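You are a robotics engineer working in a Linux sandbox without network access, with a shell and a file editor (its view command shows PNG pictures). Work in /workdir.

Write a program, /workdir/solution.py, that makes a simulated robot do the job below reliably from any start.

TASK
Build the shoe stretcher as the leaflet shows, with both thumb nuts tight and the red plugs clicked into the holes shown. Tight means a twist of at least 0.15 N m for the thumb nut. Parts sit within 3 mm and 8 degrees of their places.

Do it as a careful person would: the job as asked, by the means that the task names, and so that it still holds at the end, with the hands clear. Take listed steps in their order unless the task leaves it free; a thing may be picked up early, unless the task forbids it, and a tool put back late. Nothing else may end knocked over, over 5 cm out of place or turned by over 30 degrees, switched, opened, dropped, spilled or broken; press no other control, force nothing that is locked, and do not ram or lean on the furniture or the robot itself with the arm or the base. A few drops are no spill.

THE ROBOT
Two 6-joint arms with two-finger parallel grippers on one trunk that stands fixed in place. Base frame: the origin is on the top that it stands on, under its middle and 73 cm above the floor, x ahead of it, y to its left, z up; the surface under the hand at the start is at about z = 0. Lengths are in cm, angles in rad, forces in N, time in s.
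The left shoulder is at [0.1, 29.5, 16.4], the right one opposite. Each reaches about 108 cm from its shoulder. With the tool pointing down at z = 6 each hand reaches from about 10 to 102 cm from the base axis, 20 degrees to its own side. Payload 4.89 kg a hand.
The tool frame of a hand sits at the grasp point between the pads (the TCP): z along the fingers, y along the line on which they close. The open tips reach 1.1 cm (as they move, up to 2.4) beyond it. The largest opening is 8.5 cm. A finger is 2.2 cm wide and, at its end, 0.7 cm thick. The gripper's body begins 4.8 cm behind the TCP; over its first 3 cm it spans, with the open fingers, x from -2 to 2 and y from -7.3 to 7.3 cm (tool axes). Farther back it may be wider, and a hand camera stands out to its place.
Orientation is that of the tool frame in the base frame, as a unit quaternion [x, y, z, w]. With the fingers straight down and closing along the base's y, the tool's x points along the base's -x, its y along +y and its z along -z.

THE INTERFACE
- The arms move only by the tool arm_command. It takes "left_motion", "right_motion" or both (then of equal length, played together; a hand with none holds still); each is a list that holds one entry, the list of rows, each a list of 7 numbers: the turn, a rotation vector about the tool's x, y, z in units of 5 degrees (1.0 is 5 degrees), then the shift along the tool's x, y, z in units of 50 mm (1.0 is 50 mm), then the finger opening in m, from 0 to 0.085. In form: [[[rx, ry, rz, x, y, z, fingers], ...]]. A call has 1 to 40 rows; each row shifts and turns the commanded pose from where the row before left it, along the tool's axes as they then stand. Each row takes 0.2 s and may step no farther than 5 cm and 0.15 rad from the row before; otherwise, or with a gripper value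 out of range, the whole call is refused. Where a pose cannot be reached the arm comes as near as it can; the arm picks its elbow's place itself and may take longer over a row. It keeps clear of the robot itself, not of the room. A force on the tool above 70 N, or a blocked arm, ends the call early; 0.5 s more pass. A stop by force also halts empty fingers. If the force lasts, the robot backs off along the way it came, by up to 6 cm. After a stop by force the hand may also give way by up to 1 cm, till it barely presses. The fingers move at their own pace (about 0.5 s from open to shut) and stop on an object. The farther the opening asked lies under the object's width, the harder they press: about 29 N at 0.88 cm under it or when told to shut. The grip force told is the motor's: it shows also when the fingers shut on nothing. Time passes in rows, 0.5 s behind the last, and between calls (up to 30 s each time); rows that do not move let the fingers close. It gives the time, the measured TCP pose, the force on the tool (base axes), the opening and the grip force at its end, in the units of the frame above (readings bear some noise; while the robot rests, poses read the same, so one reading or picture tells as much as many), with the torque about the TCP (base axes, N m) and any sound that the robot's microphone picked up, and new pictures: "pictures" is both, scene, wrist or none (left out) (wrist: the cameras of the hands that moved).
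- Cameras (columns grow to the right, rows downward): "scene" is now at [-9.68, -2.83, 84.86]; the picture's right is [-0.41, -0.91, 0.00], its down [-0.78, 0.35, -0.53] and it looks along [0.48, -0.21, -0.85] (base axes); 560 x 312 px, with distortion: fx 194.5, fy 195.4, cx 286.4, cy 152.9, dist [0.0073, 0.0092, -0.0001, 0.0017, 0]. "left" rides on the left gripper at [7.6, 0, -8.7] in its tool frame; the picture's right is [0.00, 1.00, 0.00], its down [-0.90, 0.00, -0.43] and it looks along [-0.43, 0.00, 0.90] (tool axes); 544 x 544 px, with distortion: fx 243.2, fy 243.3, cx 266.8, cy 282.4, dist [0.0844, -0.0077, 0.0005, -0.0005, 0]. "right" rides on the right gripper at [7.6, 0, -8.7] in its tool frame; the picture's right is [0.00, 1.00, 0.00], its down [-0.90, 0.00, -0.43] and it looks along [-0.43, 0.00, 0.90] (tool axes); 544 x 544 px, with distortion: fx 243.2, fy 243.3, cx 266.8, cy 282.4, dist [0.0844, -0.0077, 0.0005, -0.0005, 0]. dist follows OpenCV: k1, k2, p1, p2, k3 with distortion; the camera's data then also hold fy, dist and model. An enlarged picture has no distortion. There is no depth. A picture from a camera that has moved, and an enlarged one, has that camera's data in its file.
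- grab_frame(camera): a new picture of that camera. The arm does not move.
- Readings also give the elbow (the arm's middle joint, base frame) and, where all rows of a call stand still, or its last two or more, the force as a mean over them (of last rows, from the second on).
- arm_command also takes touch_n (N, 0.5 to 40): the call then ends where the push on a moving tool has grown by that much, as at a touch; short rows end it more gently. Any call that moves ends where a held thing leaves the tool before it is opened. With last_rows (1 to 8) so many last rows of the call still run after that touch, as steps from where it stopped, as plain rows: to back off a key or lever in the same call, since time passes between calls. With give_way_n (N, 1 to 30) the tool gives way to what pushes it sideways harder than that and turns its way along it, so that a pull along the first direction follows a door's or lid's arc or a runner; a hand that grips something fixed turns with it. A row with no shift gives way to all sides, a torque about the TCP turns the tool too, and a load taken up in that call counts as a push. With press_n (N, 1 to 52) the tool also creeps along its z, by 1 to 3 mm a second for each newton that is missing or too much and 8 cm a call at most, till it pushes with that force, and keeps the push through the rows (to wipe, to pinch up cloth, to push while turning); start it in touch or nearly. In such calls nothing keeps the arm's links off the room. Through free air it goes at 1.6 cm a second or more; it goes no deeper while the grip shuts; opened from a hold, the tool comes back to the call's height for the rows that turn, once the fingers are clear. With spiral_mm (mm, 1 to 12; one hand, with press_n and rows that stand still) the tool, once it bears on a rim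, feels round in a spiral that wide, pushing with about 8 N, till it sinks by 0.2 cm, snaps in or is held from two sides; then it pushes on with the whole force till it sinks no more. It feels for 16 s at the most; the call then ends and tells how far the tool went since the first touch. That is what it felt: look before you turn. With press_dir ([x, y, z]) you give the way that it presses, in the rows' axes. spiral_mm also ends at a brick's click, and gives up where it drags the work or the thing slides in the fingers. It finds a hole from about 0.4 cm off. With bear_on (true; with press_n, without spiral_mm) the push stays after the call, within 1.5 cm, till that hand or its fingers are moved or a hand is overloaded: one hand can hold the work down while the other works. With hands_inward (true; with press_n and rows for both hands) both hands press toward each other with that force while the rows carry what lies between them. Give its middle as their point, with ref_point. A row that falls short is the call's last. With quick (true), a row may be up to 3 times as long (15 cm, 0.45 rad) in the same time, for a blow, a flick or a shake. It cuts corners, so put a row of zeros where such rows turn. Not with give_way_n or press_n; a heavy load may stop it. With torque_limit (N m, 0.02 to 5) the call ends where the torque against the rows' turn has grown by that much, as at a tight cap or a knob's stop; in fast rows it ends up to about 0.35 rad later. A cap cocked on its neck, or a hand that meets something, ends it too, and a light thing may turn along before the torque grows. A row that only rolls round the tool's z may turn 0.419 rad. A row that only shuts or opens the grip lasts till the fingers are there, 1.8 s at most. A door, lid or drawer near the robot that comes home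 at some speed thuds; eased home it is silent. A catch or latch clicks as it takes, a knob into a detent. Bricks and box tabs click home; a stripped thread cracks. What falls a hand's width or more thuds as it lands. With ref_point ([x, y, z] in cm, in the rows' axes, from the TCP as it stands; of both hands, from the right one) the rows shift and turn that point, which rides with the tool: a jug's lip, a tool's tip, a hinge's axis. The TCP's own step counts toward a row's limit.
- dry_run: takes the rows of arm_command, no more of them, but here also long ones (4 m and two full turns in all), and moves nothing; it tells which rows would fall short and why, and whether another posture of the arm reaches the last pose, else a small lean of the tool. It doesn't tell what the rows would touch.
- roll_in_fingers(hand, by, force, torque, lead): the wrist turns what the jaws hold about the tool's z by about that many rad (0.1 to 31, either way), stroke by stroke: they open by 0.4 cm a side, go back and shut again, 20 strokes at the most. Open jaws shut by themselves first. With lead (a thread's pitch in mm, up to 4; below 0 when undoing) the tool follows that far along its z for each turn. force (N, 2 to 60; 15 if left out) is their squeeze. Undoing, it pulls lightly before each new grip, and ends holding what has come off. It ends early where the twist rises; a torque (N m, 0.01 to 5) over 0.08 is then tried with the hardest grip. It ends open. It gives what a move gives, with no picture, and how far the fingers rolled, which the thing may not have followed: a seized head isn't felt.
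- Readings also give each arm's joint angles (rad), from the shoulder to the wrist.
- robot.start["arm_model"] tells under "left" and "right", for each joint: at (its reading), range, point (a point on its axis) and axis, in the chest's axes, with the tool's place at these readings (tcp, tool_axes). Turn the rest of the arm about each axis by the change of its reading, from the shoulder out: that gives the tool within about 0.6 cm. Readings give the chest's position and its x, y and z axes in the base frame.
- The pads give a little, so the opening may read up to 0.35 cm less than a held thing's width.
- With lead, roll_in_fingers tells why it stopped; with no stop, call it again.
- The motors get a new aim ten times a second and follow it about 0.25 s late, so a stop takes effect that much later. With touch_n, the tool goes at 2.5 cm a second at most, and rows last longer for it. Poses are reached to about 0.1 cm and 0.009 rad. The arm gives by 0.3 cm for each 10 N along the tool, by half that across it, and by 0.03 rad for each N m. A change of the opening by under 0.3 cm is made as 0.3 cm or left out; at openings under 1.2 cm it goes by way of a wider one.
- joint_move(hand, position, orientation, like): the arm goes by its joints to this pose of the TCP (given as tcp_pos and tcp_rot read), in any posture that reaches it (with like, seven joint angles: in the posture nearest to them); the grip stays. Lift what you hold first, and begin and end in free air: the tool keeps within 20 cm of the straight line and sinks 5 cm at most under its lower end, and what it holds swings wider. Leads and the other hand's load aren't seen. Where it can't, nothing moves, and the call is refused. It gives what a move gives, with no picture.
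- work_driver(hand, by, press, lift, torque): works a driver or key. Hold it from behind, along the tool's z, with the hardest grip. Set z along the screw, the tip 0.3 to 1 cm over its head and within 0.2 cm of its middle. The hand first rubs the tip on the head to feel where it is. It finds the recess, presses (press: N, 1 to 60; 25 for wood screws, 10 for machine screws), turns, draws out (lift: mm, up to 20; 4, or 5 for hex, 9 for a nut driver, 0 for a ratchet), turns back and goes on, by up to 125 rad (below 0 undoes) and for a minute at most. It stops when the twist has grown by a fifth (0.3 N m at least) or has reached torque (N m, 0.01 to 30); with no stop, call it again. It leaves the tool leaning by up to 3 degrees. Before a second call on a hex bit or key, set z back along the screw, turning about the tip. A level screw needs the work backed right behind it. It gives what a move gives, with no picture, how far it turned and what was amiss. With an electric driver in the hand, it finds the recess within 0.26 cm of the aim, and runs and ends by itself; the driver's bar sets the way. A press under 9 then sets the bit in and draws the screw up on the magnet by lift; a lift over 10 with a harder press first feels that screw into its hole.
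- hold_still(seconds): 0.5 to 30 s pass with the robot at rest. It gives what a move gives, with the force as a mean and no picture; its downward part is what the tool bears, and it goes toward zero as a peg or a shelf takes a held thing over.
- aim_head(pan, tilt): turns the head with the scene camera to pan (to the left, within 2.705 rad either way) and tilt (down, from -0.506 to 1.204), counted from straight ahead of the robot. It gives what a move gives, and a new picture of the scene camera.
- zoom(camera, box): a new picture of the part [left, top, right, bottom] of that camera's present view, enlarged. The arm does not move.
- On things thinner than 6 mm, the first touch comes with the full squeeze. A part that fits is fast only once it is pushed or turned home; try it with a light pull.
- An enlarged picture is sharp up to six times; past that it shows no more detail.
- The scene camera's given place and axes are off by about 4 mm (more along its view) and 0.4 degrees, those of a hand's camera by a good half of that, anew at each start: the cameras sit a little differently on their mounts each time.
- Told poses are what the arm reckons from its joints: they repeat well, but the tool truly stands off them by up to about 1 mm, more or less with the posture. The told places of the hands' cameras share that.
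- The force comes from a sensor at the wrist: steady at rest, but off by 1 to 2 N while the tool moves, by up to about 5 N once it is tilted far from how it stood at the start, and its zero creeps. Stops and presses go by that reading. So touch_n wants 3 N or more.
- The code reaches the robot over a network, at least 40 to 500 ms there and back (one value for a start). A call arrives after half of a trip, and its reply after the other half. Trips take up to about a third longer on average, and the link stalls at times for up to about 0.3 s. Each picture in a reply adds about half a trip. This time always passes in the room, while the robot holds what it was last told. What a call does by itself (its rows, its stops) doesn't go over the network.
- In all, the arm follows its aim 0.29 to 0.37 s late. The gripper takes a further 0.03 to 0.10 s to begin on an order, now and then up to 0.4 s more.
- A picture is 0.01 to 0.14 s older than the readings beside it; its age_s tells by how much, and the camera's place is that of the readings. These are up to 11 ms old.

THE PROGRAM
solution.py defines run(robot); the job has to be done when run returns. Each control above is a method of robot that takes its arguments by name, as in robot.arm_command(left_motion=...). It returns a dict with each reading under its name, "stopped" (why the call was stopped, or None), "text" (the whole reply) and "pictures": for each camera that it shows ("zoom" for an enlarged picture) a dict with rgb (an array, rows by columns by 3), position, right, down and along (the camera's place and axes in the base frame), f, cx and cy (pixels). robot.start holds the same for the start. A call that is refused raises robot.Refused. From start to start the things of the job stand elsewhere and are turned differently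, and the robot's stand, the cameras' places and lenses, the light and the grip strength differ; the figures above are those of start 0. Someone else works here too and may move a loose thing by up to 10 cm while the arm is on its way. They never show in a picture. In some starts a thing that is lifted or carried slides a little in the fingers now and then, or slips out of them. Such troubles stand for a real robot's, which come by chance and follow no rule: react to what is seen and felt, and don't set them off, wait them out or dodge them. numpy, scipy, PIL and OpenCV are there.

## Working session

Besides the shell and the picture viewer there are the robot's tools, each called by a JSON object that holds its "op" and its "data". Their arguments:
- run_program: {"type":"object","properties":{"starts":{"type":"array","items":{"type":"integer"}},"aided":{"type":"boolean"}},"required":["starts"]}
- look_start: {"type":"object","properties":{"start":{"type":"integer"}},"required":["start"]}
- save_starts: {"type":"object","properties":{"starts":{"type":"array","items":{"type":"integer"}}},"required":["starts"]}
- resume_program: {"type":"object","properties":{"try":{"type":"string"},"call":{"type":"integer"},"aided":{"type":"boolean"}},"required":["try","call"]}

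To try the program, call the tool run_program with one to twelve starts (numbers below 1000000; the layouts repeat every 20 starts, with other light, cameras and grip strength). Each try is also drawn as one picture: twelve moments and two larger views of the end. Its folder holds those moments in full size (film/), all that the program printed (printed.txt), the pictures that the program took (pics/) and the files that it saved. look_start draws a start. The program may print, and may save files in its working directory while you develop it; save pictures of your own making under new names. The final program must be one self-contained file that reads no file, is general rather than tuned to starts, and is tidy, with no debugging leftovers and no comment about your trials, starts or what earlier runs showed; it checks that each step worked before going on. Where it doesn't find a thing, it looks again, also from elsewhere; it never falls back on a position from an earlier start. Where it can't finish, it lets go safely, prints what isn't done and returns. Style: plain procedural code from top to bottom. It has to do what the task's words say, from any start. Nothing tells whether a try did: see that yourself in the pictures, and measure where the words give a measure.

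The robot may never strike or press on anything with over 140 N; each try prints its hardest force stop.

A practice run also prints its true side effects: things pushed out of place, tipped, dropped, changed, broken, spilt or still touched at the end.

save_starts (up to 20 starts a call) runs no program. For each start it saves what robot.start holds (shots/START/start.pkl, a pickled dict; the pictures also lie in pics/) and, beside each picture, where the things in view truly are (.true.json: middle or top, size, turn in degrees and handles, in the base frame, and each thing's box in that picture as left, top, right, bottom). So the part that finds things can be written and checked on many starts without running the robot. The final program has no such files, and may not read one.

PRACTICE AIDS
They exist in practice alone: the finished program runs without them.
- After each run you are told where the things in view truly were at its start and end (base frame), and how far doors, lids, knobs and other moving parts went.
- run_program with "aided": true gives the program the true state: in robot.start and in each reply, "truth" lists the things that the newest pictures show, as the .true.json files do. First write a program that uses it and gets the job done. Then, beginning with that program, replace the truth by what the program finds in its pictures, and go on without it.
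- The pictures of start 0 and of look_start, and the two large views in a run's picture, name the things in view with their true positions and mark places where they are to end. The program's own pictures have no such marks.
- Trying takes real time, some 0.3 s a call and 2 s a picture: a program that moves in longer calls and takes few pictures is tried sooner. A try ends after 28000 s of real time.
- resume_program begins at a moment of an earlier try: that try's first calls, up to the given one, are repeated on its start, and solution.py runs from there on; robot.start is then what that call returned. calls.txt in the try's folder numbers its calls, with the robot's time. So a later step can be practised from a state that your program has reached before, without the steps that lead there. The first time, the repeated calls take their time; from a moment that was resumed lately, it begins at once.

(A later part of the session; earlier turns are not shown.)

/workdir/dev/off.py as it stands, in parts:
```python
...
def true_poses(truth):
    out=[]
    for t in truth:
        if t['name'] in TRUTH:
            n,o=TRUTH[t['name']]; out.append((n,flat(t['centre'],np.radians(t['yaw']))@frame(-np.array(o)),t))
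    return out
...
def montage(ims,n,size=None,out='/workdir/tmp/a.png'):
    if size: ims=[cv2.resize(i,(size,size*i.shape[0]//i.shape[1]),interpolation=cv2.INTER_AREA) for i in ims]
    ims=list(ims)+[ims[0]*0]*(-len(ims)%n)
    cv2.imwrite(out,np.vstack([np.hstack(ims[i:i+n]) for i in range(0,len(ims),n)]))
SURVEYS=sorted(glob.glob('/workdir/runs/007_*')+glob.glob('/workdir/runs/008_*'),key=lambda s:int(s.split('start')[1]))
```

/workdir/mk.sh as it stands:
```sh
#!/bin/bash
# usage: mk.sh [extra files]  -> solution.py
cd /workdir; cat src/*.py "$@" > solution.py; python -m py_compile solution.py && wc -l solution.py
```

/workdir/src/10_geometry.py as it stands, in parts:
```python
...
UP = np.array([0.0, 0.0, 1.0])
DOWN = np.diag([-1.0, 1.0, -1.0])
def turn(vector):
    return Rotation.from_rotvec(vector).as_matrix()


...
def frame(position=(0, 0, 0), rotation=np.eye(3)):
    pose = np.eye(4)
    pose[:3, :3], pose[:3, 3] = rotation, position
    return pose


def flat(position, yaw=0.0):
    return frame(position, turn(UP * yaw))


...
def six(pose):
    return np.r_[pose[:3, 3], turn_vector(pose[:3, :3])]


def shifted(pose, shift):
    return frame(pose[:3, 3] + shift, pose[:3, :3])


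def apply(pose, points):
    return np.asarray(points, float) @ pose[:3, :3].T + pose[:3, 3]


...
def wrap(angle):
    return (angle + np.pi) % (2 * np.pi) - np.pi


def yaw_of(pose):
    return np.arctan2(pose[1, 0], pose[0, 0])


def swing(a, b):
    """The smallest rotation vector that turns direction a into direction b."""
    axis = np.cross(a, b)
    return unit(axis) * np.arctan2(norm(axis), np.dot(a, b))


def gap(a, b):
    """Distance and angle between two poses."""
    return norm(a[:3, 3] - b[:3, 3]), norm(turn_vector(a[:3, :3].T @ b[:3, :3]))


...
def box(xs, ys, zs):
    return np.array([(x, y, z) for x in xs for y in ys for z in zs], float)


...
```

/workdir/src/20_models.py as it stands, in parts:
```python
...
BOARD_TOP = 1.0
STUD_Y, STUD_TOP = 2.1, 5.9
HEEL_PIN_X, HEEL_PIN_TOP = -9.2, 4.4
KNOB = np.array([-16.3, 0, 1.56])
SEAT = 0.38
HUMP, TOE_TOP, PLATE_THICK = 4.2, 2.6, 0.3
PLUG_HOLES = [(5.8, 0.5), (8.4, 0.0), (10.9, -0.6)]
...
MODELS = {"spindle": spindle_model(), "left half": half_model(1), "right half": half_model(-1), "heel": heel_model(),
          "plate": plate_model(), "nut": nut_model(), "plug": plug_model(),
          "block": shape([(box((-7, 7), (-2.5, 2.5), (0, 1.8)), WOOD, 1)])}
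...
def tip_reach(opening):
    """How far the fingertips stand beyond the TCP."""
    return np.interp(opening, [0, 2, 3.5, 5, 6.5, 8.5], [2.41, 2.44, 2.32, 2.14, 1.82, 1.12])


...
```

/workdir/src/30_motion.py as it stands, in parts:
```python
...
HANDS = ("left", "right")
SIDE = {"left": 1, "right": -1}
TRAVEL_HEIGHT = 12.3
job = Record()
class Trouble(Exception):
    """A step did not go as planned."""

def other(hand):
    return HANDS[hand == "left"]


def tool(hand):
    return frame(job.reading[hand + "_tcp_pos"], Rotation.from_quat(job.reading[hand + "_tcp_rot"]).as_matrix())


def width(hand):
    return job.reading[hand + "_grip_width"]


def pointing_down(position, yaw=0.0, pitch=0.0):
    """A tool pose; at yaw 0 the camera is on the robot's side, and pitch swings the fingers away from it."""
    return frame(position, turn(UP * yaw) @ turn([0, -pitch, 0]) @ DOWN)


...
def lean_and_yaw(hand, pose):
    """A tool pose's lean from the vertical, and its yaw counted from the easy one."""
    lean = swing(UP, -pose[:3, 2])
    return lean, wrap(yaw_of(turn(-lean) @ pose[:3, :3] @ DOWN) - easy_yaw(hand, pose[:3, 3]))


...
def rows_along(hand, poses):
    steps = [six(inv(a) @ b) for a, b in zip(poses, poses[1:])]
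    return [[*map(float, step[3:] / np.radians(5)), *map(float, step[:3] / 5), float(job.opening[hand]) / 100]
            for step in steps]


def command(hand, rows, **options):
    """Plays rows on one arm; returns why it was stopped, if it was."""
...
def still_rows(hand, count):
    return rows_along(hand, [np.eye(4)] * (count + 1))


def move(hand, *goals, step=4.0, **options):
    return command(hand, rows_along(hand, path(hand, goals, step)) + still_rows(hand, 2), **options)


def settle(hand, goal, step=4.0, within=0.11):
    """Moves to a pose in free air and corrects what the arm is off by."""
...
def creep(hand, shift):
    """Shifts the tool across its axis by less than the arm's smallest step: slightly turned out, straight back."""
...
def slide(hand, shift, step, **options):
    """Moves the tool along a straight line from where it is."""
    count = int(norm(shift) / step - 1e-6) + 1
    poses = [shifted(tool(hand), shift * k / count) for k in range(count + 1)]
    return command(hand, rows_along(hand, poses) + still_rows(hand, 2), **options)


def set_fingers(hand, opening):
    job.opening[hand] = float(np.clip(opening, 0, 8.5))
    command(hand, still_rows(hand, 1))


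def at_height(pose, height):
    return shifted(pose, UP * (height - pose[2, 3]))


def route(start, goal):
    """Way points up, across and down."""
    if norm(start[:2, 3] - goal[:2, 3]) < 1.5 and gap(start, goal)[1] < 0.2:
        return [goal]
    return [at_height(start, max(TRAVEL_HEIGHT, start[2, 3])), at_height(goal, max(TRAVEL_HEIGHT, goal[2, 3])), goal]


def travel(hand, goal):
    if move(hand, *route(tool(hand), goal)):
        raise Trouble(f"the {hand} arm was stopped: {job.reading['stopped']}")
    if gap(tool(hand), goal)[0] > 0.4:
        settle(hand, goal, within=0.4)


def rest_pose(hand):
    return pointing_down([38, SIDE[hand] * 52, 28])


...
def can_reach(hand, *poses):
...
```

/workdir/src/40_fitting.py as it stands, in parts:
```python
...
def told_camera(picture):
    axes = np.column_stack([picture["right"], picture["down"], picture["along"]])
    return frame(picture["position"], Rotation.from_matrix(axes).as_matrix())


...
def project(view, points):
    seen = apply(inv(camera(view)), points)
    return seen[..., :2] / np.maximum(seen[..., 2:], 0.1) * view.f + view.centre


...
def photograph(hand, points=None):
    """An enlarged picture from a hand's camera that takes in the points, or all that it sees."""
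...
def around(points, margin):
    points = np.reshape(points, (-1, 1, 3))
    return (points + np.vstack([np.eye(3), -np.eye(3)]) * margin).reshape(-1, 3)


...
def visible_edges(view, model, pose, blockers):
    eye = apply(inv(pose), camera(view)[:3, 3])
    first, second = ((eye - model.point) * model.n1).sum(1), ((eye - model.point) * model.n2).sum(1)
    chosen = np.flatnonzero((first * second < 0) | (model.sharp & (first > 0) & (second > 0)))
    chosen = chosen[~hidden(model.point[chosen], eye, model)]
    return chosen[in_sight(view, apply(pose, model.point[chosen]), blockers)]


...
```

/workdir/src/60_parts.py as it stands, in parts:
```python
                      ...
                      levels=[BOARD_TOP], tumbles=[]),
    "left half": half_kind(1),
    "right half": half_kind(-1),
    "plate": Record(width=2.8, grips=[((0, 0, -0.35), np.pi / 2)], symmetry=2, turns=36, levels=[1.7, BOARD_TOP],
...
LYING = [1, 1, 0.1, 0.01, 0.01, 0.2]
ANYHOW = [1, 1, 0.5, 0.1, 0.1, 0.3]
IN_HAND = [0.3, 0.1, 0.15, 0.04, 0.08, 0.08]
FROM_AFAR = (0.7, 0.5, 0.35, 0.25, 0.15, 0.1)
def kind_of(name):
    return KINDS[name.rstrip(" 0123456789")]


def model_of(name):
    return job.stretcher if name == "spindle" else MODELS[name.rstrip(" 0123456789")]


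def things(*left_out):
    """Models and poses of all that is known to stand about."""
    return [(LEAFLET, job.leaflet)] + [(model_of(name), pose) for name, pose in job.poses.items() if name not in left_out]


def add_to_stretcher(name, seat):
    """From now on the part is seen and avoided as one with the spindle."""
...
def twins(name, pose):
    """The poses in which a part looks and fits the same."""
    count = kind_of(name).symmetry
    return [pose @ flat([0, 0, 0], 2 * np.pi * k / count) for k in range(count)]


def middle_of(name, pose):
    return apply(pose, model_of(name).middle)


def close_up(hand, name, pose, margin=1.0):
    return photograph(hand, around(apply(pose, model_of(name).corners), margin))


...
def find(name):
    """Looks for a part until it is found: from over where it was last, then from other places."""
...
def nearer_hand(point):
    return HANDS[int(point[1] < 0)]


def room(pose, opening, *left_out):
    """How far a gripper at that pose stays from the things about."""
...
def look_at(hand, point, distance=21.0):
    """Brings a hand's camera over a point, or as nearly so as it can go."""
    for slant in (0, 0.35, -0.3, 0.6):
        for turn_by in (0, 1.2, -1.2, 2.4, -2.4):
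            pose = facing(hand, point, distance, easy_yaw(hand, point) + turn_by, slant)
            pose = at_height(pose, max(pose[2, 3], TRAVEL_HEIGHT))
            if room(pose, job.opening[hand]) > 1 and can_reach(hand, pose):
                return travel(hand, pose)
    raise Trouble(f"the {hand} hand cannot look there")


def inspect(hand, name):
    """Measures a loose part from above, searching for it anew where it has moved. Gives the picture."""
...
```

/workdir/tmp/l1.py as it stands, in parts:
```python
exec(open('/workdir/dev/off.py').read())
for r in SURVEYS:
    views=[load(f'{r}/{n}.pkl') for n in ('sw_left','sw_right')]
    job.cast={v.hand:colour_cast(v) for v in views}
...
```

```bash
cd /workdir && cat > src/70_handling.py <<'E'

# ---------------------------------------------------------------- taking and placing

def grip_pose(place, yaw, opening):
    return pointing_down(np.add(place, UP * tip_reach(opening)), yaw)


def above(pose, height):
    return shifted(pose, UP * height)


def strain(hand, pose):
    """How awkward a tool pose is for an arm."""
    return (lean_and_yaw(hand, pose)[1] / np.pi) ** 2


def choose_grip(hand, name, goals):
    """The part's pose in the hand and the opening to come with, for the best grip that also reaches a goal."""
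    kind, options = kind_of(name), []
    for twin in twins(name, job.poses[name]):
        for order, (place, yaw) in enumerate(kind.grips):
            grip = grip_pose(place, yaw, kind.width)
            for spare in (1.8, 1.1, 0.5):
                space = room(twin @ grip, kind.width + spare, name)
                cost = 0.6 * order + strain(hand, twin @ grip) + (1.8 - spare) + 3 * max(0, 0.7 - space)
                options.append((cost, twin, grip, kind.width + spare))
    for cost, twin, grip, opening in sorted(options, key=lambda option: option[0])[:12]:
        goal = min((goal @ grip for goal in goals), key=lambda pose: strain(hand, pose))
        if can_reach(hand, twin @ grip, goal):
            job.poses[name] = twin
            return grip, opening
    raise Unreachable(f"the {hand} hand has no grip on the {name}")


def holds(hand):
    """Checks that the part is still between the fingers; if not, notes where it fell."""
    load = job.load[hand]
    if width(hand) < kind_of(load.name).width * 0.75 - 0.1 or "left the tool" in (job.reading["stopped"] or ""):
        job.poses[load.name], job.load[hand] = tool(hand) @ load.pose, None
        raise Trouble(f"the {load.name} is not in the fingers")


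def look_in_hand(hand):
    """Measures how the held part sits in the fingers."""
    holds(hand)
    load = job.load[hand]
    view = close_up(hand, load.name, tool(hand) @ load.pose, 0.7)
    pose, quality = fit(model_of(load.name), view.tool @ load.pose, [view], IN_HAND, pivot=view.tool @ frame([0, 0, 1.8]))
    if quality < 0.2:
        raise Trouble(f"the {load.name} sits badly in the fingers")
    load.pose = inv(view.tool) @ pose


def level_off(name, pose):
    """Takes the small errors out of the pose of a part that stands upright."""
    centre, axis = middle_of(name, pose), pose[:3, 2]
    if axis[2] > np.cos(0.07 if kind_of(name).symmetry == 1 else 0.15):
        pose = frame(centre, turn(swing(axis, UP))) @ frame(-centre) @ pose
    return pose


def take(hand, name, goals):
    """Grips a part and lifts it."""
    kind, model = kind_of(name), model_of(name)
    first = inspect(hand, name)
    job.poses[name] = level_off(name, job.poses[name])
    grip, job.opening[hand] = choose_grip(hand, name, goals)
    over = np.ptp(model.corners[:, 2]) - kind.grips[0][0][2] + 0.6 + max(0, model.corners[:, 2].min())
    lower(hand, above(job.poses[name] @ grip, min(over, 3.0)))
    second = close_up(hand, name, job.poses[name])
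    pose, quality = fit(model, job.poses[name], [first, second], ANYHOW, things(name))
    if min(quality, fit(model, pose, [second], LYING, things(name), (0.15,))[1]) < 0.35:
        raise Trouble(f"the {name} has moved")
    job.poses[name] = pose = level_off(name, pose)
    settle(hand, above(pose @ grip, min(over, 3.0)))
    if slide(hand, UP * ((pose @ grip)[2, 3] - tool(hand)[2, 3]), 0.5, touch_n=6):
        raise Trouble(f"the fingers met something at the {name}")
    held = inv(tool(hand)) @ pose
    held[1, 3] = inv(grip)[1, 3]
    job.load[hand] = Record(name=name, pose=held, origin=job.poses.pop(name))
    set_fingers(hand, kind.width - 1.2)
    holds(hand)
    slide(hand, UP * 1.5, 0.4)
    holds(hand)
    slide(hand, UP * max(0.1, TRAVEL_HEIGHT - tool(hand)[2, 3]), 2.0)
    look_in_hand(hand)


def take_by_either(name, goals):
    """Takes a part with the nearer hand, or else with the other one. Gives the hand."""
    if name not in job.poses:
        find(name)
    hand = nearer_hand(middle_of(name, job.poses[name]))
    try:
        take(hand, name, goals)
    except Unreachable:
        hand = other(hand)
        take(hand, name, goals)
    return hand


def carry(hand, pose):
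    """Brings the held part to a pose in free air."""
    goal = pose @ inv(job.load[hand].pose)
    stopped = move(hand, *route(tool(hand), goal), step=2.5)
    holds(hand)
    if stopped or gap(tool(hand), goal)[0] > 0.6:
        raise Trouble(f"the {job.load[hand].name} cannot be brought to its place")


def let_go(hand, spare):
    load, job.load[hand] = job.load[hand], None
    job.poses[load.name] = tool(hand) @ load.pose
    set_fingers(hand, kind_of(load.name).width + spare)
    slide(hand, UP * max(0.1, TRAVEL_HEIGHT - tool(hand)[2, 3]), 1.5)


def set_down(hand, pose):
    """Lowers the held part until it rests, and lets go."""
    carry(hand, above(pose, 1.5))
    slide(hand, -UP * 1.9, 0.25, touch_n=4)
    let_go(hand, 1.2)


def spindle_place():
    """Where on the board the stretcher has room to be built, toe to the right; it stays where that will do."""
    loose = np.vstack([apply(pose, model.skin) for model, pose in things("spindle")[1:]])
    footprint = np.vstack([box((-18.3, -3), (-1.6, 1.6), [0]), box((-2, 13.5), (-4.4, 4.4), [0])])

    def cost(pose):
        x, y, _ = apply(inv(pose), loose).T
        space = min(np.hypot(np.maximum(abs(x - middle) - length, 0), np.maximum(abs(y) - wide, 0)).min()
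                    for middle, length, wide in [(5.5, 8, 4.4), (-10, 8.3, 2.6)])
        overhang = (np.abs(apply(inv(job.board) @ pose, footprint)[:, :2]) - job.board_size).max()
        askew = wrap(yaw_of(pose) - yaw_of(job.board) + np.pi / 2)
        return (max(0, 3.5 - space) ** 2 + 5 * max(0, overhang + 1) + 4 * askew ** 2
                + 0.01 * (pose[0, 3] - 30) ** 2 + 0.003 * (pose[1, 3] + 4) ** 2)

    places = [job.board @ flat([x, y, BOARD_TOP], askew - np.pi / 2)
              for x in np.arange(-10, 8, 1.0) for y in np.arange(-16, 17, 1.5) for askew in np.arange(-3, 4) * 0.12]
    best = min(places, key=cost)
    return None if cost(job.poses["spindle"]) < cost(best) + 1.5 else best


def locate(hand, carrier, point):
    """Measures the stretcher around a point of it; gives the spindle's pose as the carrier of that point tells it."""
    view = photograph(hand, around(apply(job.poses["spindle"], point), 6.5))
    load = job.load[hand]
    blockers = things("spindle") + ([(model_of(load.name), view.tool @ load.pose)] if load else [])
    pose, quality = fit(job.stretcher, job.poses["spindle"], [view], LYING, blockers, FROM_AFAR)
    if quality < 0.4:
        job.lost = True
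        raise Trouble("the stretcher has moved")
    job.poses["spindle"] = pose
    blockers += [(model_of(name), pose @ seat) for name, seat in job.seats.items() if name != carrier]
    seat = job.seats.get(carrier, np.eye(4))
    return fit(MODELS[carrier], pose @ seat, [view], [0.1, 0.1, 0.05, 0.005, 0.005, 0.015], blockers, (0.12, 0.1))[0] @ inv(seat)


def align(hand, point, target):
    """Creeps until a point of the held part is straight over the target."""
    for _ in range(8):
        error = (target - apply(tool(hand) @ job.load[hand].pose, point)) * [1, 1, 0]
        if norm(error) < 0.04:
            return
        creep(hand, error * 0.6)


def put_on(hand, seat, carrier):
    """Brings the held part over its seat (a pose on the spindle) and lowers it on, as far as it goes freely."""
    load = job.load[hand]
    kind, spindle = kind_of(load.name), job.poses["spindle"]

    def awkward(twin):
        pose = spindle @ twin @ inv(load.pose)
        return strain(hand, pose) + 3 * max(0, 0.7 - room(above(pose, 0.5), kind.width + 0.8))

    seat = next((twin for twin in sorted(twins(load.name, seat), key=awkward)
                 if can_reach(hand, spindle @ twin @ inv(load.pose))), None)
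    if seat is None:
        raise Trouble(f"the {hand} hand cannot reach the seat of the {load.name}")
    hover = at_height(spindle @ seat @ inv(load.pose), TRAVEL_HEIGHT)
    views = [shifted(hover, apply(spindle @ seat, [0, 0, 0]) * [1, 1, 0] - apply(hover, [ahead, aside, 0]) * [1, 1, 0])
             for ahead in (6, 2) for aside in (5.5, -5.5)]
    carry(hand, next((pose for pose in views if can_reach(hand, pose)), hover) @ load.pose)
    target = locate(hand, carrier, seat[:3, 3]) @ seat
    carry(hand, above(target, kind.entry + 1.2))
    look_in_hand(hand)
    for miss in [(0, 0), (0, 0), (0.18, 0), (-0.18, 0), (0, 0.16), (0, -0.16)]:
        settle(hand, above(target, kind.entry + 0.3) @ inv(load.pose))
        look_in_hand(hand)
        if gap(tool(hand) @ load.pose, target)[1] > 0.02 and kind.symmetry < 3:
            settle(hand, above(target, kind.entry + 0.3) @ inv(load.pose))
        align(hand, UP * kind.lead_in, target[:3, 3] + tool(hand)[:3, :2] @ miss)
        slide(hand, UP * (target[2, 3] - (tool(hand) @ load.pose)[2, 3] - 0.2), 0.15, touch_n=6)
        holds(hand)
        height = (tool(hand) @ load.pose)[2, 3] - target[2, 3]
        if height < kind.home:
            return seat
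        slide(hand, UP * (kind.entry + 0.4 - height), 0.4)
    raise Trouble(f"the {load.name} does not go on")


def check_seat(hand, name, seat):
    """Looks whether a part sits in its place, and counts it to the stretcher if so."""
    view = photograph(hand, around(apply(job.poses["spindle"] @ seat, model_of(name).corners), 4))
    expected = job.poses["spindle"] @ seat
    job.poses["spindle"] = fit(job.stretcher, job.poses["spindle"], [view], LYING,
                               things("spindle", name) + [(model_of(name), expected)])[0]
    expected = job.poses["spindle"] @ seat
    pose, quality = fit(model_of(name), expected, [view], [0.1, 0.1, 0.4, 0.04, 0.04, 0.05], things(name))
    distance, angle = gap(pose @ frame(model_of(name).middle), expected @ frame(model_of(name).middle))
    if quality < 0.4 or distance > 0.28 or angle > 0.1:
        job.poses[name] = pose
        raise Trouble(f"the {name} does not sit in its place")
    add_to_stretcher(name, seat)


def press_down(hand, point, yaw):
    """Presses on a point with shut fingers. Gives how far above that point they first touched."""
    job.opening[hand] = 0.0
    pose = min((grip_pose(point, yaw + flip, 0) for flip in (0, np.pi)), key=lambda pose: strain(hand, pose))
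    lower(hand, above(pose, 1.5))
    slide(hand, -UP * 2, 0.15, touch_n=4)
    command(hand, still_rows(hand, 5), press_n=12)
    height = tool(hand)[2, 3] - pose[2, 3]
    job.opening[hand] = 4.0
    slide(hand, UP * (TRAVEL_HEIGHT - tool(hand)[2, 3]), 1.5)
    return height
E
cat > src/80_task.py <<'E'

# ---------------------------------------------------------------- the steps of the leaflet

def seat_goals(name, seat):
    return twins(name, job.poses["spindle"] @ seat)


def lay_spindle():
    place = spindle_place()
    if place is not None:
        hand = take_by_either("spindle", [place])
        held = tool(hand) @ job.load[hand].pose
        carry(hand, shifted(held, (middle_of("spindle", place) - middle_of("spindle", held)) * [1, 1, 0]))
        set_down(hand, place)
        inspect(hand, "spindle")
        job.poses["spindle"] = level_off("spindle", job.poses["spindle"])
        if gap(job.poses["spindle"], place)[0] > 2:
            raise Trouble("the spindle is not where it was to be laid")


def fit_half(name, side):
    seat = frame([0, side * STUD_Y, SEAT])
    hand = take_by_either(name, seat_goals(name, seat))
    put_on(hand, seat, "spindle")
    let_go(hand, 0.3)
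    height = press_down(hand, apply(job.poses["spindle"] @ seat, [5.6, side * 0.2, TOE_TOP]),
                        yaw_of(job.poses["spindle"]))
    if height > 0.2:
        raise Trouble(f"the {name} does not go down onto its front pin")
    check_seat(hand, name, seat)


def fit_plate():
    seat = frame([0, 0, SEAT + HUMP])
    hand = take_by_either("plate", seat_goals("plate", seat))
    put_on(hand, seat, "spindle")
    let_go(hand, 0.8)
    check_seat(hand, "plate", seat)


def hold_knob():
    """The left hand grips the spindle's knob, leaning away from the studs."""
    inspect("left", "spindle")
    spindle = job.poses["spindle"] = level_off("spindle", job.poses["spindle"])
    grips = [spindle @ frame(KNOB) @ pointing_down([0, 0, 0], yaw, pitch) @ frame([0, 0, 0.6 - tip_reach(3)])
             for yaw, pitch in [(0, 0.4), (np.pi, -0.5), (0, 0.25)]]
    grip = next((grip for grip in grips if room(grip, 4.4, "spindle") > 0.2 and can_reach("left", grip)), None)
    if grip is None:
        raise Trouble("the knob cannot be held")
    job.opening["left"] = 4.4
    lower("left", above(grip, 3))
    settle("left", above(grip, 3))
    if slide("left", -UP * 3, 0.5, touch_n=6):
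        raise Trouble("the fingers met something at the knob")
    set_fingers("left", 2.2)
    if width("left") < 2.5:
        raise Trouble("the knob is not in the fingers")


def screw_tight(name, seat):
    """The right hand runs a nut down its stud and tightens it while the left one holds the knob."""
    kind = kind_of(name)
    hold_knob()
    grip = grip_pose(*kind.grips[0], kind.width)
    poses = [twin @ grip for twin in seat_goals(name, seat)]
    pose = min(poses, key=lambda pose: strain("right", pose) + 3 * max(0, 0.7 - room(pose, 3.3, name)))
    job.opening["right"] = 3.3
    travel("right", at_height(pose, TRAVEL_HEIGHT))
    view = close_up("right", name, job.poses[name], 5)
    job.poses["spindle"] = fit(job.stretcher, job.poses["spindle"], [view], LYING, things("spindle"))[0]
    expected = above(pose @ inv(grip), 0.5)
    expected[:2, 3] = (job.poses["spindle"] @ seat)[:2, 3]
    nut, quality = fit(model_of(name), expected, [view], [0.08, 0.08, 0.4, 0.01, 0.01, 0.01], things(name))
    if quality < 0.35:
        raise Trouble(f"{name} is not on its stud")
    pose = shifted(pose, nut[:3, 3] - (pose @ inv(grip))[:3, 3])
    settle("right", above(pose, 1.5))
    if slide("right", -UP * 1.5, 0.5, touch_n=6):
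        raise Trouble(f"the fingers met something at {name}")
    for _ in range(4):
        job.reading = job.robot.roll_in_fingers(hand="right", by=31, force=15, torque=0.25, lead=1.0)
        if job.reading["stopped"]:
            break
    set_fingers("right", 1.1)
    for _ in range(12):
        command("right", rows_along("right", [np.eye(4), flat([0, 0, 0], 0.035)]) + still_rows("right", 3))
        if abs(job.reading["right_wrist_torque"][2]) > 0.22:
            break
    set_fingers("right", 3.3)
    slide("right", UP * (TRAVEL_HEIGHT - tool("right")[2, 3]), 1.5)
    set_fingers("left", 4.4)
    slide("left", UP * (TRAVEL_HEIGHT - tool("left")[2, 3]), 1.5)


def fit_nut(name, side):
    seat = frame([0, side * STUD_Y, SEAT + HUMP + PLATE_THICK])
    hand = take_by_either(name, seat_goals(name, seat))
    put_on(hand, seat, "spindle")
    let_go(hand, 0.9)
    screw_tight(name, seat)
    check_seat("right", name, seat)


def fit_heel():
    seat = frame([HEEL_PIN_X, 0, SEAT])
    hand = take_by_either("heel", seat_goals("heel", seat))
    put_on(hand, seat, "spindle")
    command(hand, still_rows(hand, 5), press_n=10)
    let_go(hand, 1.2)
    check_seat(hand, "heel", seat)


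def fit_plug(name, side, number):
    x, y = PLUG_HOLES[number]
    seat = frame([x, side * (STUD_Y + y), SEAT + TOE_TOP])
    hand = take_by_either(name, seat_goals(name, seat))
    put_on(hand, seat, "left half" if side > 0 else "right half")
    for force in (10, 20, 30, 40, 50):
        command(hand, still_rows(hand, 5), press_n=force)
        if "snap" in job.reading["text"]:
            break
    else:
        raise Trouble(f"{name} does not click in")
    slide(hand, UP * 0.3, 0.1)
    let_go(hand, 0.9)
    check_seat(hand, name, seat)


def clear_hands():
    """Puts back what the hands hold and lifts them clear."""
    for hand in HANDS:
        if job.load[hand]:
            try:
                slide(hand, UP * max(0.1, TRAVEL_HEIGHT - tool(hand)[2, 3]), 0.8)
                set_down(hand, job.load[hand].origin)
            except Trouble:
                if job.load[hand]:
                    slide(hand, -UP * tool(hand)[2, 3], 0.5, touch_n=4)
                    let_go(hand, 1.2)
        else:
            set_fingers(hand, max(job.opening[hand], width(hand) + 0.8))
            slide(hand, UP * max(0.1, TRAVEL_HEIGHT - tool(hand)[2, 3]), 1.5)


def attempt(step, *details):
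    """Does a step, starting it afresh after a trouble."""
    for tries_left in range(4, -1, -1):
        try:
            if job.lost:
                inspect("right", "spindle")
                job.poses["spindle"], job.lost = level_off("spindle", job.poses["spindle"]), False
            return step(*details)
        except (Trouble, job.robot.Refused) as trouble:
            print(f"{step.__name__}: {trouble}")
            clear_hands()
            if not tries_left:
                raise Trouble(trouble)


def begin(robot):
    job.robot, job.reading = robot, robot.start
    job.opening, job.load = dict.fromkeys(HANDS, 8.5), dict.fromkeys(HANDS)
    job.camera_error = dict.fromkeys(HANDS, np.eye(4))
    job.mount = {hand: inv(tool(hand)) @ told_camera(robot.start["pictures"][hand]) for hand in HANDS}
    job.arm_base = {hand: np.array(robot.start["arm_model"][hand]["point"][0][:2]) for hand in HANDS}
    job.cast, job.poses, job.seats, job.stretcher, job.lost = {}, {}, {}, MODELS["spindle"], False
    for hand in HANDS:
        move(hand, at_height(tool(hand), 38), pointing_down([42, SIDE[hand] * 27, 38]))


def run(robot):
    begin(robot)
    parts = ["spindle", "left half", "right half", "plate", "nut 1", "nut 2", "heel", "plug 1", "plug 2", "plug 3"]
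    try:
        attempt(survey, parts[7:] + ["block"] + parts[:3] + ["heel"] + parts[3:6])
        marks = attempt(read_leaflet)
        for hand in ("right", "left"):
            attempt(tune_camera, hand)
        attempt(lay_spindle)
        attempt(fit_half, "left half", 1)
        attempt(fit_half, "right half", -1)
        attempt(fit_plate)
        attempt(fit_nut, "nut 1", 1)
        attempt(fit_nut, "nut 2", -1)
        attempt(fit_heel)
        for number, mark in enumerate(marks, 1):
            attempt(fit_plug, f"plug {number}", *mark)
        print("The stretcher is built.")
    except Trouble as trouble:
        print(f"Stopped, as {trouble}. Not fitted: {', '.join(name for name in parts[1:] if name not in job.seats)}.")
    for hand in HANDS:
        move(hand, *route(tool(hand), rest_pose(hand)))
E
python - <<'E'
s=open('/workdir/src/30_motion.py').read()
s=s.replace('''def other(hand):''','''class Unreachable(Trouble):
    """The hand that was asked cannot get there."""


def other(hand):''')
s=s.replace('''def rest_pose(hand):''','''def lower(hand, goal):
    """Travels to a pose among the things, feeling its way on the last stretch."""
    travel(hand, at_height(goal, max(TRAVEL_HEIGHT, goal[2, 3])))
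    if move(hand, goal, step=0.5, touch_n=8):
        raise Trouble(f"the {hand} hand met something on its way down")


def rest_pose(hand):''')
open('/workdir/src/30_motion.py','w').write(s)
s=open('/workdir/src/60_parts.py').read()
s=s.replace('raise Trouble(f"the {hand} hand cannot look there")','raise Unreachable(f"the {hand} hand cannot look there")')
open('/workdir/src/60_parts.py','w').write(s)
E
cat > dev/debug.py <<'E'

# ================================================================ development hooks
import builtins, pickle, time, os, traceback
_log=open('log.txt','w')
def log(*a): builtins.print(*a,file=_log,flush=True)
def print(*a): builtins.print(*a); log('PRINT',*a)
np.set_printoptions(precision=2,suppress=True,linewidth=200)
def ps(p): return 'None' if p is None else f"{p[:3,3].round(2)} yaw {np.degrees(yaw_of(p)):.1f} lean {np.degrees(swing(UP,p[:3,2]*np.sign(p[2,2])))[:2].round(1)}{' FLIP' if p[2,2]<0 else ''}"
def ds(p): v=six(p); return f"{v[:3].round(2)} {np.degrees(v[3:]).round(1)}"
DBG=Record(n=0,calls=0,truth={},pics=0,save=True,quiet=0,t0=time.time(),known={})
class Spy:
    def __init__(s,r): s.r=r; s.start=r.start; s.Refused=r.Refused; s.note(r.start)
    def note(s,o):
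        if o.get('truth'): DBG.last_truth=o['truth']
    def __getattr__(s,name):
        def f(**k):
            DBG.calls+=1; o=getattr(s.r,name)(**k); s.note(o)
            if name=='zoom': return o
            if name=='dry_run':
                if 'fall short' in o['text']: log(f'   #{DBG.calls} dry',o['text'][:200].replace('\n',' '))
                return o
            hs=[h for h in HANDS if h+'_motion' in k or k.get('hand')==h]
            opt={a:b for a,b in k.items() if 'motion' not in a}
            for h in hs:
                q=frame(o[h+'_tcp_pos'],Rotation.from_quat(o[h+'_tcp_rot']).as_matrix())
                log(f"   #{DBG.calls} t{o['t']:.0f} {h[0].upper()} {name if name!='arm_command' else len(k[h+'_motion'][0])} {opt or ''} {q[:3,3]} y{np.degrees(yaw_of(q[:3,:3]@DOWN)):.1f} F{o.get(h+'_mean force') or o[h+'_force']} T{o[h+'_wrist_torque']} w{o[h+'_grip_width']} g{o[h+'_grasp_force']}",(o['stopped'] or '')[:200])
            extra=[l for l in o['text'].split('\n') if not any(l.startswith(p) for p in ('t:','left_','right_','chest','head','truth','left joints','right joints','stopped in row'))]
            if extra: log('      >',' | '.join(extra)[:500])
            return o
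        return f
_make_view=make_view
def make_view(hand,picture,tool_pose,opening):
    v=_make_view(hand,picture,tool_pose,opening); DBG.pics+=1; v.id=DBG.pics
    v.raw=dict(picture,hand=hand,opening=opening,tool=tool_pose,mount=job.mount[hand],error=job.camera_error[hand].copy(),truth=getattr(DBG,'last_truth',None),
        state={k:getattr(job,k,None) for k in ('poses','seats','cast','board','board_size','leaflet','load')})
    if DBG.save:
        r=dict(v.raw); r['rgb']=None; r['png']=cv2.imencode('.jpg',v.rgb[:,:,::-1],[cv2.IMWRITE_JPEG_QUALITY,97,cv2.IMWRITE_JPEG_SAMPLING_FACTOR,cv2.IMWRITE_JPEG_SAMPLING_FACTOR_444])[1]; pickle.dump(r,open(f'v{v.id:03d}.pkl','wb'))
    return v
def overlay(v,m,pose,blockers=(),text=''):
    im=v.rgb[:,:,::-1].copy()
    for u in project(v,apply(pose,m.point[visible_edges(v,m,pose,blockers)])): cv2.circle(im,(int(round(u[0])),int(round(u[1]))),1,(0,255,0),-1)
    cv2.putText(im,text,(4,16),0,0.5,(0,255,255)); return im
TRUTH={'stretcher spindle':('spindle',[-4.5,0,2.95]),'left wooden toe half':('left half',[5.7,.35,2.1]),'right wooden toe half':('right half',[5.7,-.35,2.1]),'wooden heel block':('heel',[-.2,0,2.05]),'brass hinge plate':('plate',[0,0,.15]),'thumb nut':('nut',[0,0,.7]),'red bunion plug':('plug',[0,0,.2])}
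def truth_of(v,kind,p):
    c=[(np.array(t['centre'])-apply(p,TRUTH[t['name']][1]),t) for t in v.raw['truth'] or [] if TRUTH.get(t['name'],[0])[0]==kind]
    if not c: return ''
    d,t=min(c,key=lambda a:norm(a[0])); return f" | true-fit {d.round(2)} yaw {t['yaw']} tilt {t['tilt']}"
_fit=fit
def fit(model,pose,views,spread,blockers=(),*a,**k):
    p,q=_fit(model,pose,views,spread,blockers,*a,**k)
    if DBG.quiet: return p,q
    name=([n for n,m in MODELS.items() if m is model]+['spindle'])[0]; DBG.n+=1
    log(f'  fit{DBG.n:03d} v{[v.id for v in views]} {name} q {q:.2f} {ps(p)} | moved {ds(inv(pose)@p)}'+truth_of(views[-1],name,p))
    if DBG.save: cv2.imwrite(f'f{DBG.n:03d}.jpg',np.hstack([overlay(v,model,p,blockers,f'{DBG.n} {name} {q:.2f}') for v in views[:2]]),[cv2.IMWRITE_JPEG_QUALITY,85])
    return p,q
_search=search
def search(view,name,*a):
    DBG.quiet=1; r=_search(view,name,*a); DBG.quiet=0
    log(f'  search v{view.id} {name}:',' ; '.join(f'{s:.2f} {ps(p)}' for s,p in r[:3]),truth_of(view,name.rstrip(' 123'),r[0][1]) if r else '')
    return r
def _traced(f):
    def g(*a,**k):
        log(f'== {f.__name__}',*[x for x in a if isinstance(x,(str,int))],f'[{time.time()-DBG.t0:.0f}s]'); r=f(*a,**k)
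        if r is not None and not isinstance(r,Record): log(f'   <- {f.__name__}',ps(r) if getattr(r,'shape',0)==(4,4) else str(r).replace('\n','')[:150] if f.__name__!='calibrate' else f'{ds(job.camera_error[a[0]])} {ps(r[0])} misfit {r[1]:.2f}')
        return r
    g.__name__=f.__name__; return g
for _n in 'survey read_leaflet tune_camera calibrate lay_spindle spindle_place fit_half fit_plate fit_nut fit_heel fit_plug take put_on find inspect check_seat press_down hold_knob screw_tight set_down clear_hands'.split():
    if _n in globals(): globals()[_n]=_traced(globals()[_n])
_run=run
def run(robot):
    try: _run(Spy(robot))
    except Exception: log(traceback.format_exc()); raise
    finally: log('END',f'[{time.time()-DBG.t0:.0f}s]',DBG.calls,'calls')
E
./mk.sh dev/debug.py; df -h /workdir | tail -1; du -sh runs
cat > tmp/p1.py <<'E'
exec(open('/workdir/dev/off.py').read())
ims=[]
for r in SURVEYS[:20]:
    T={}
    for n in ('sw_left','sw_right','sv_left','sv_right'):
        for t in pickle.load(open(f'{r}/{n}.pkl','rb'))['truth']: T[t['name'],tuple(np.round(t['centre']))]=t
    job.poses={}; job.stretcher=MODELS['spindle']; job.leaflet=frame([55,0,0]); k=0
    for n,p,t in true_poses(T.values()):
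        k+=1; job.poses[n+(f' {k}' if n in('nut','plug') else '')]=p
    for t in T.values():
        if 'plug block' in t['name']: job.poses['block']=flat([*t['centre'][:2],1],np.radians(t['yaw']))
        if 'board' in t['name']: job.board=flat([*t['centre'][:2],0],np.radians(t['yaw']+90)); job.board_size=np.array([14.3,37.2])
    t=time.time(); p=spindle_place(); print(r[-7:],ps(p) if p is not None else None,round(time.time()-t,1))
    im=np.full((220,400,3),255,np.uint8); px=lambda P:np.c_[200-P[:,1]*4,210-P[:,0]*4].astype(np.int32)
    cv2.fillConvexPoly(im,px(apply(job.board,[[-15,-38,0],[-15,38,0],[15,38,0],[15,-38,0]])),(230,200,170))
    for m,q in things()[1:]:
        for pc in m.pieces: cv2.fillConvexPoly(im,cv2.convexHull(px(apply(q,pc))),(60,60,60))
    q=job.poses['spindle'] if p is None else p
    for m,s in [('spindle',frame()),('left half',frame([0,2.1,0])),('right half',frame([0,-2.1,0])),('heel',frame([-9.2,0,0]))]:
        for pc in MODELS[m].pieces: cv2.polylines(im,[cv2.convexHull(px(apply(q@s,pc)))],True,(0,0,255) if p is not None else (0,160,0))
    cv2.putText(im,r.split('start')[1],(2,15),0,.5,(0,0,0)); ims.append(im)
montage(ims,4)
E
python tmp/p1.py
```

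```text
1446 solution.py
/dev/vda        252G  2.5G   79G   3% /
921M	runs
_start0 [ 32.5 -14.    1. ] yaw -69.4 lean [0. 0.] 0.4
_start1 [29.82  3.15  1.  ] yaw -89.0 lean [0. 0.] 0.4
_start2 [ 22.5 -12.5   1. ] yaw -76.2 lean [0. 0.] 0.4
_start3 [29.5 -1.   1. ] yaw -69.4 lean [0. 0.] 0.4
_start4 [ 26.5 -10.5   1. ] yaw -90.0 lean [0. 0.] 0.4
_start5 [28.37 -2.7   1.  ] yaw -113.6 lean [0. 0.] 0.4
_start6 [27.14 -0.03  1.  ] yaw -75.2 lean [0. 0.] 0.4
_start7 [29.5 -9.   1. ] yaw -90.0 lean [0. 0.] 0.4
_start9 [30.86 -5.06  1.  ] yaw -77.2 lean [0. 0.] 0.4
start10 [27.5  0.   1. ] yaw -76.2 lean [0. 0.] 0.4
start11 None 0.4
start12 [27.5 -8.5  1. ] yaw -90.0 lean [0. 0.] 0.4
start13 [27.8   2.69  1.  ] yaw -91.0 lean [0. 0.] 0.4
start14 [25.5 -8.   1. ] yaw -110.6 lean [0. 0.] 0.4
start15 [30.5  7.5  1. ] yaw -103.8 lean [0. 0.] 0.4
start16 [28.5 -4.   1. ] yaw -90.0 lean [0. 0.] 0.4
start17 [30.5 12.   1. ] yaw -110.6 lean [0. 0.] 0.4
start18 [31.63  3.04  1.  ] yaw -70.4 lean [0. 0.] 0.4
start19 [29.5 -3.5  1. ] yaw -90.0 lean [0. 0.] 0.4
start28 [29.5 -2.5  1. ] yaw -69.4 lean [0. 0.] 0.4
```

View /workdir/tmp/a.png

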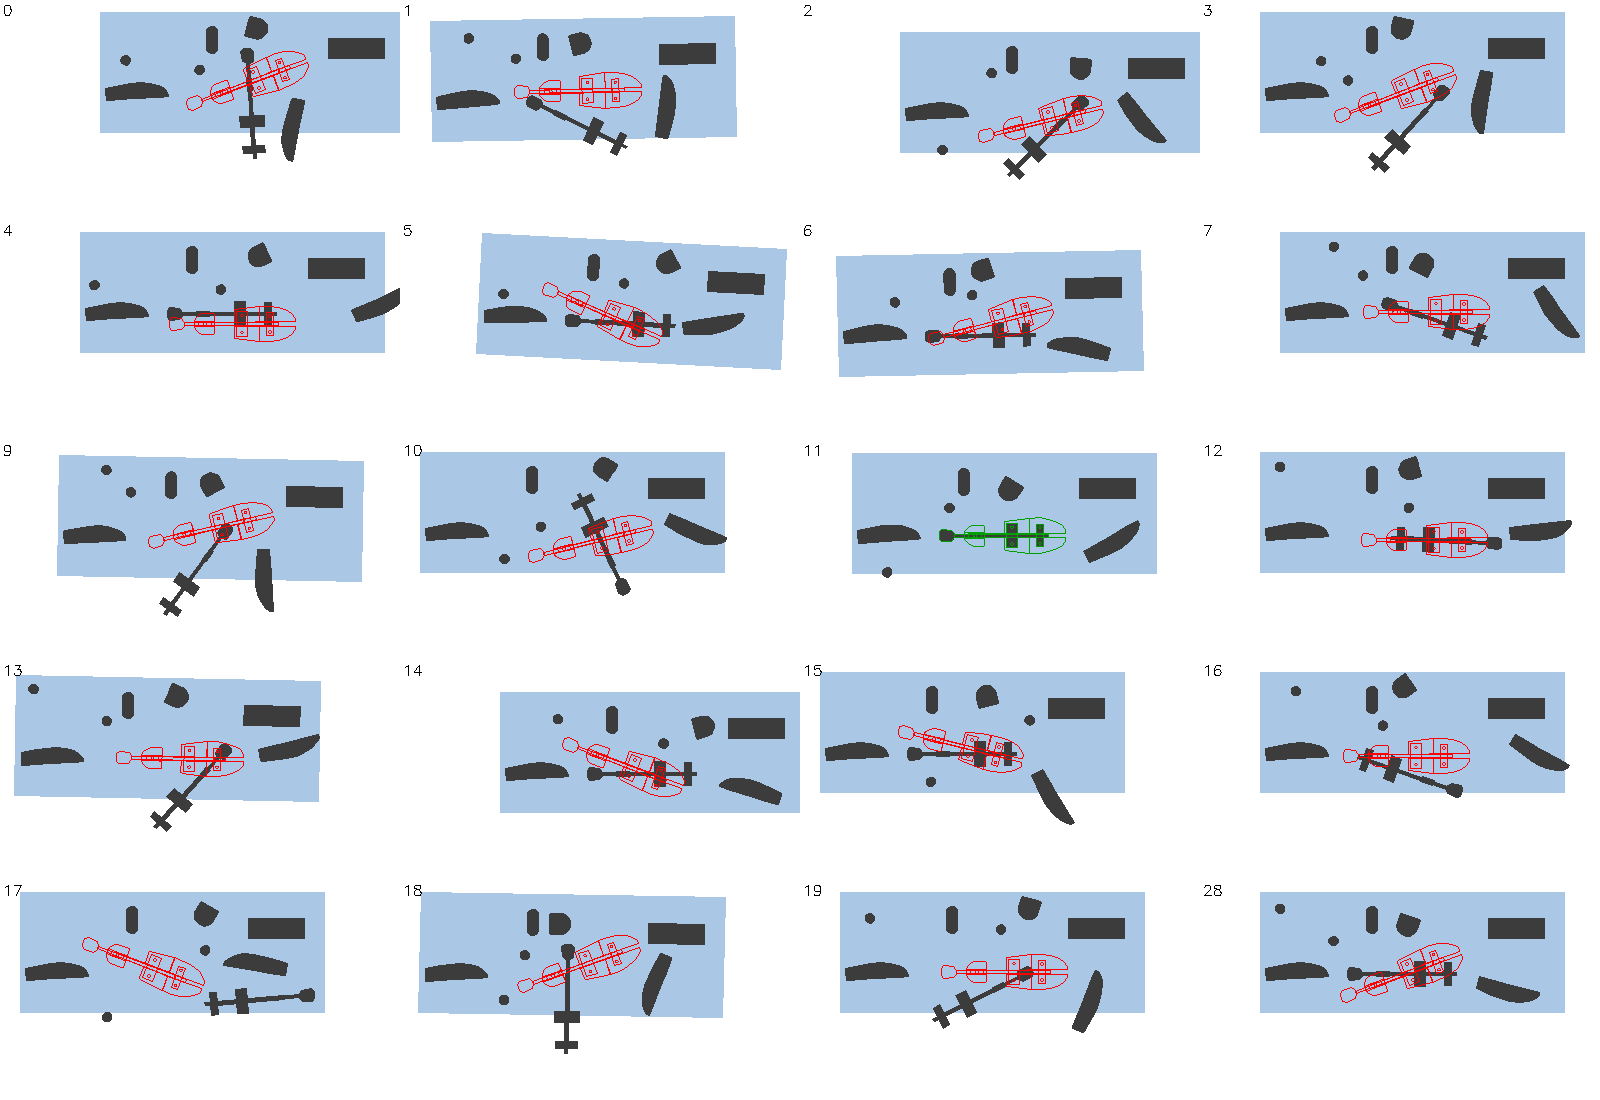

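```bash
cd /workdir && python - <<'E'
s=open('/workdir/src/70_handling.py').read()
s=s.replace("[(5.5, 8, 4.4), (-10, 8.3, 2.6)])","[(5.5, 8, 4.4), (5, 2, 6.5), (-9.2, 2.5, 4.5), (-16, 2.3, 3.5)])")
s=s.replace("max(0, 3.5 - space) ** 2 + 5","2 * max(0, 1.8 - space) ** 2 + 5")
open('/workdir/src/70_handling.py','w').write(s)
E
python tmp/p1.py | grep -c None; ./mk.sh dev/debug.py
```

```text
3
1446 solution.py
```

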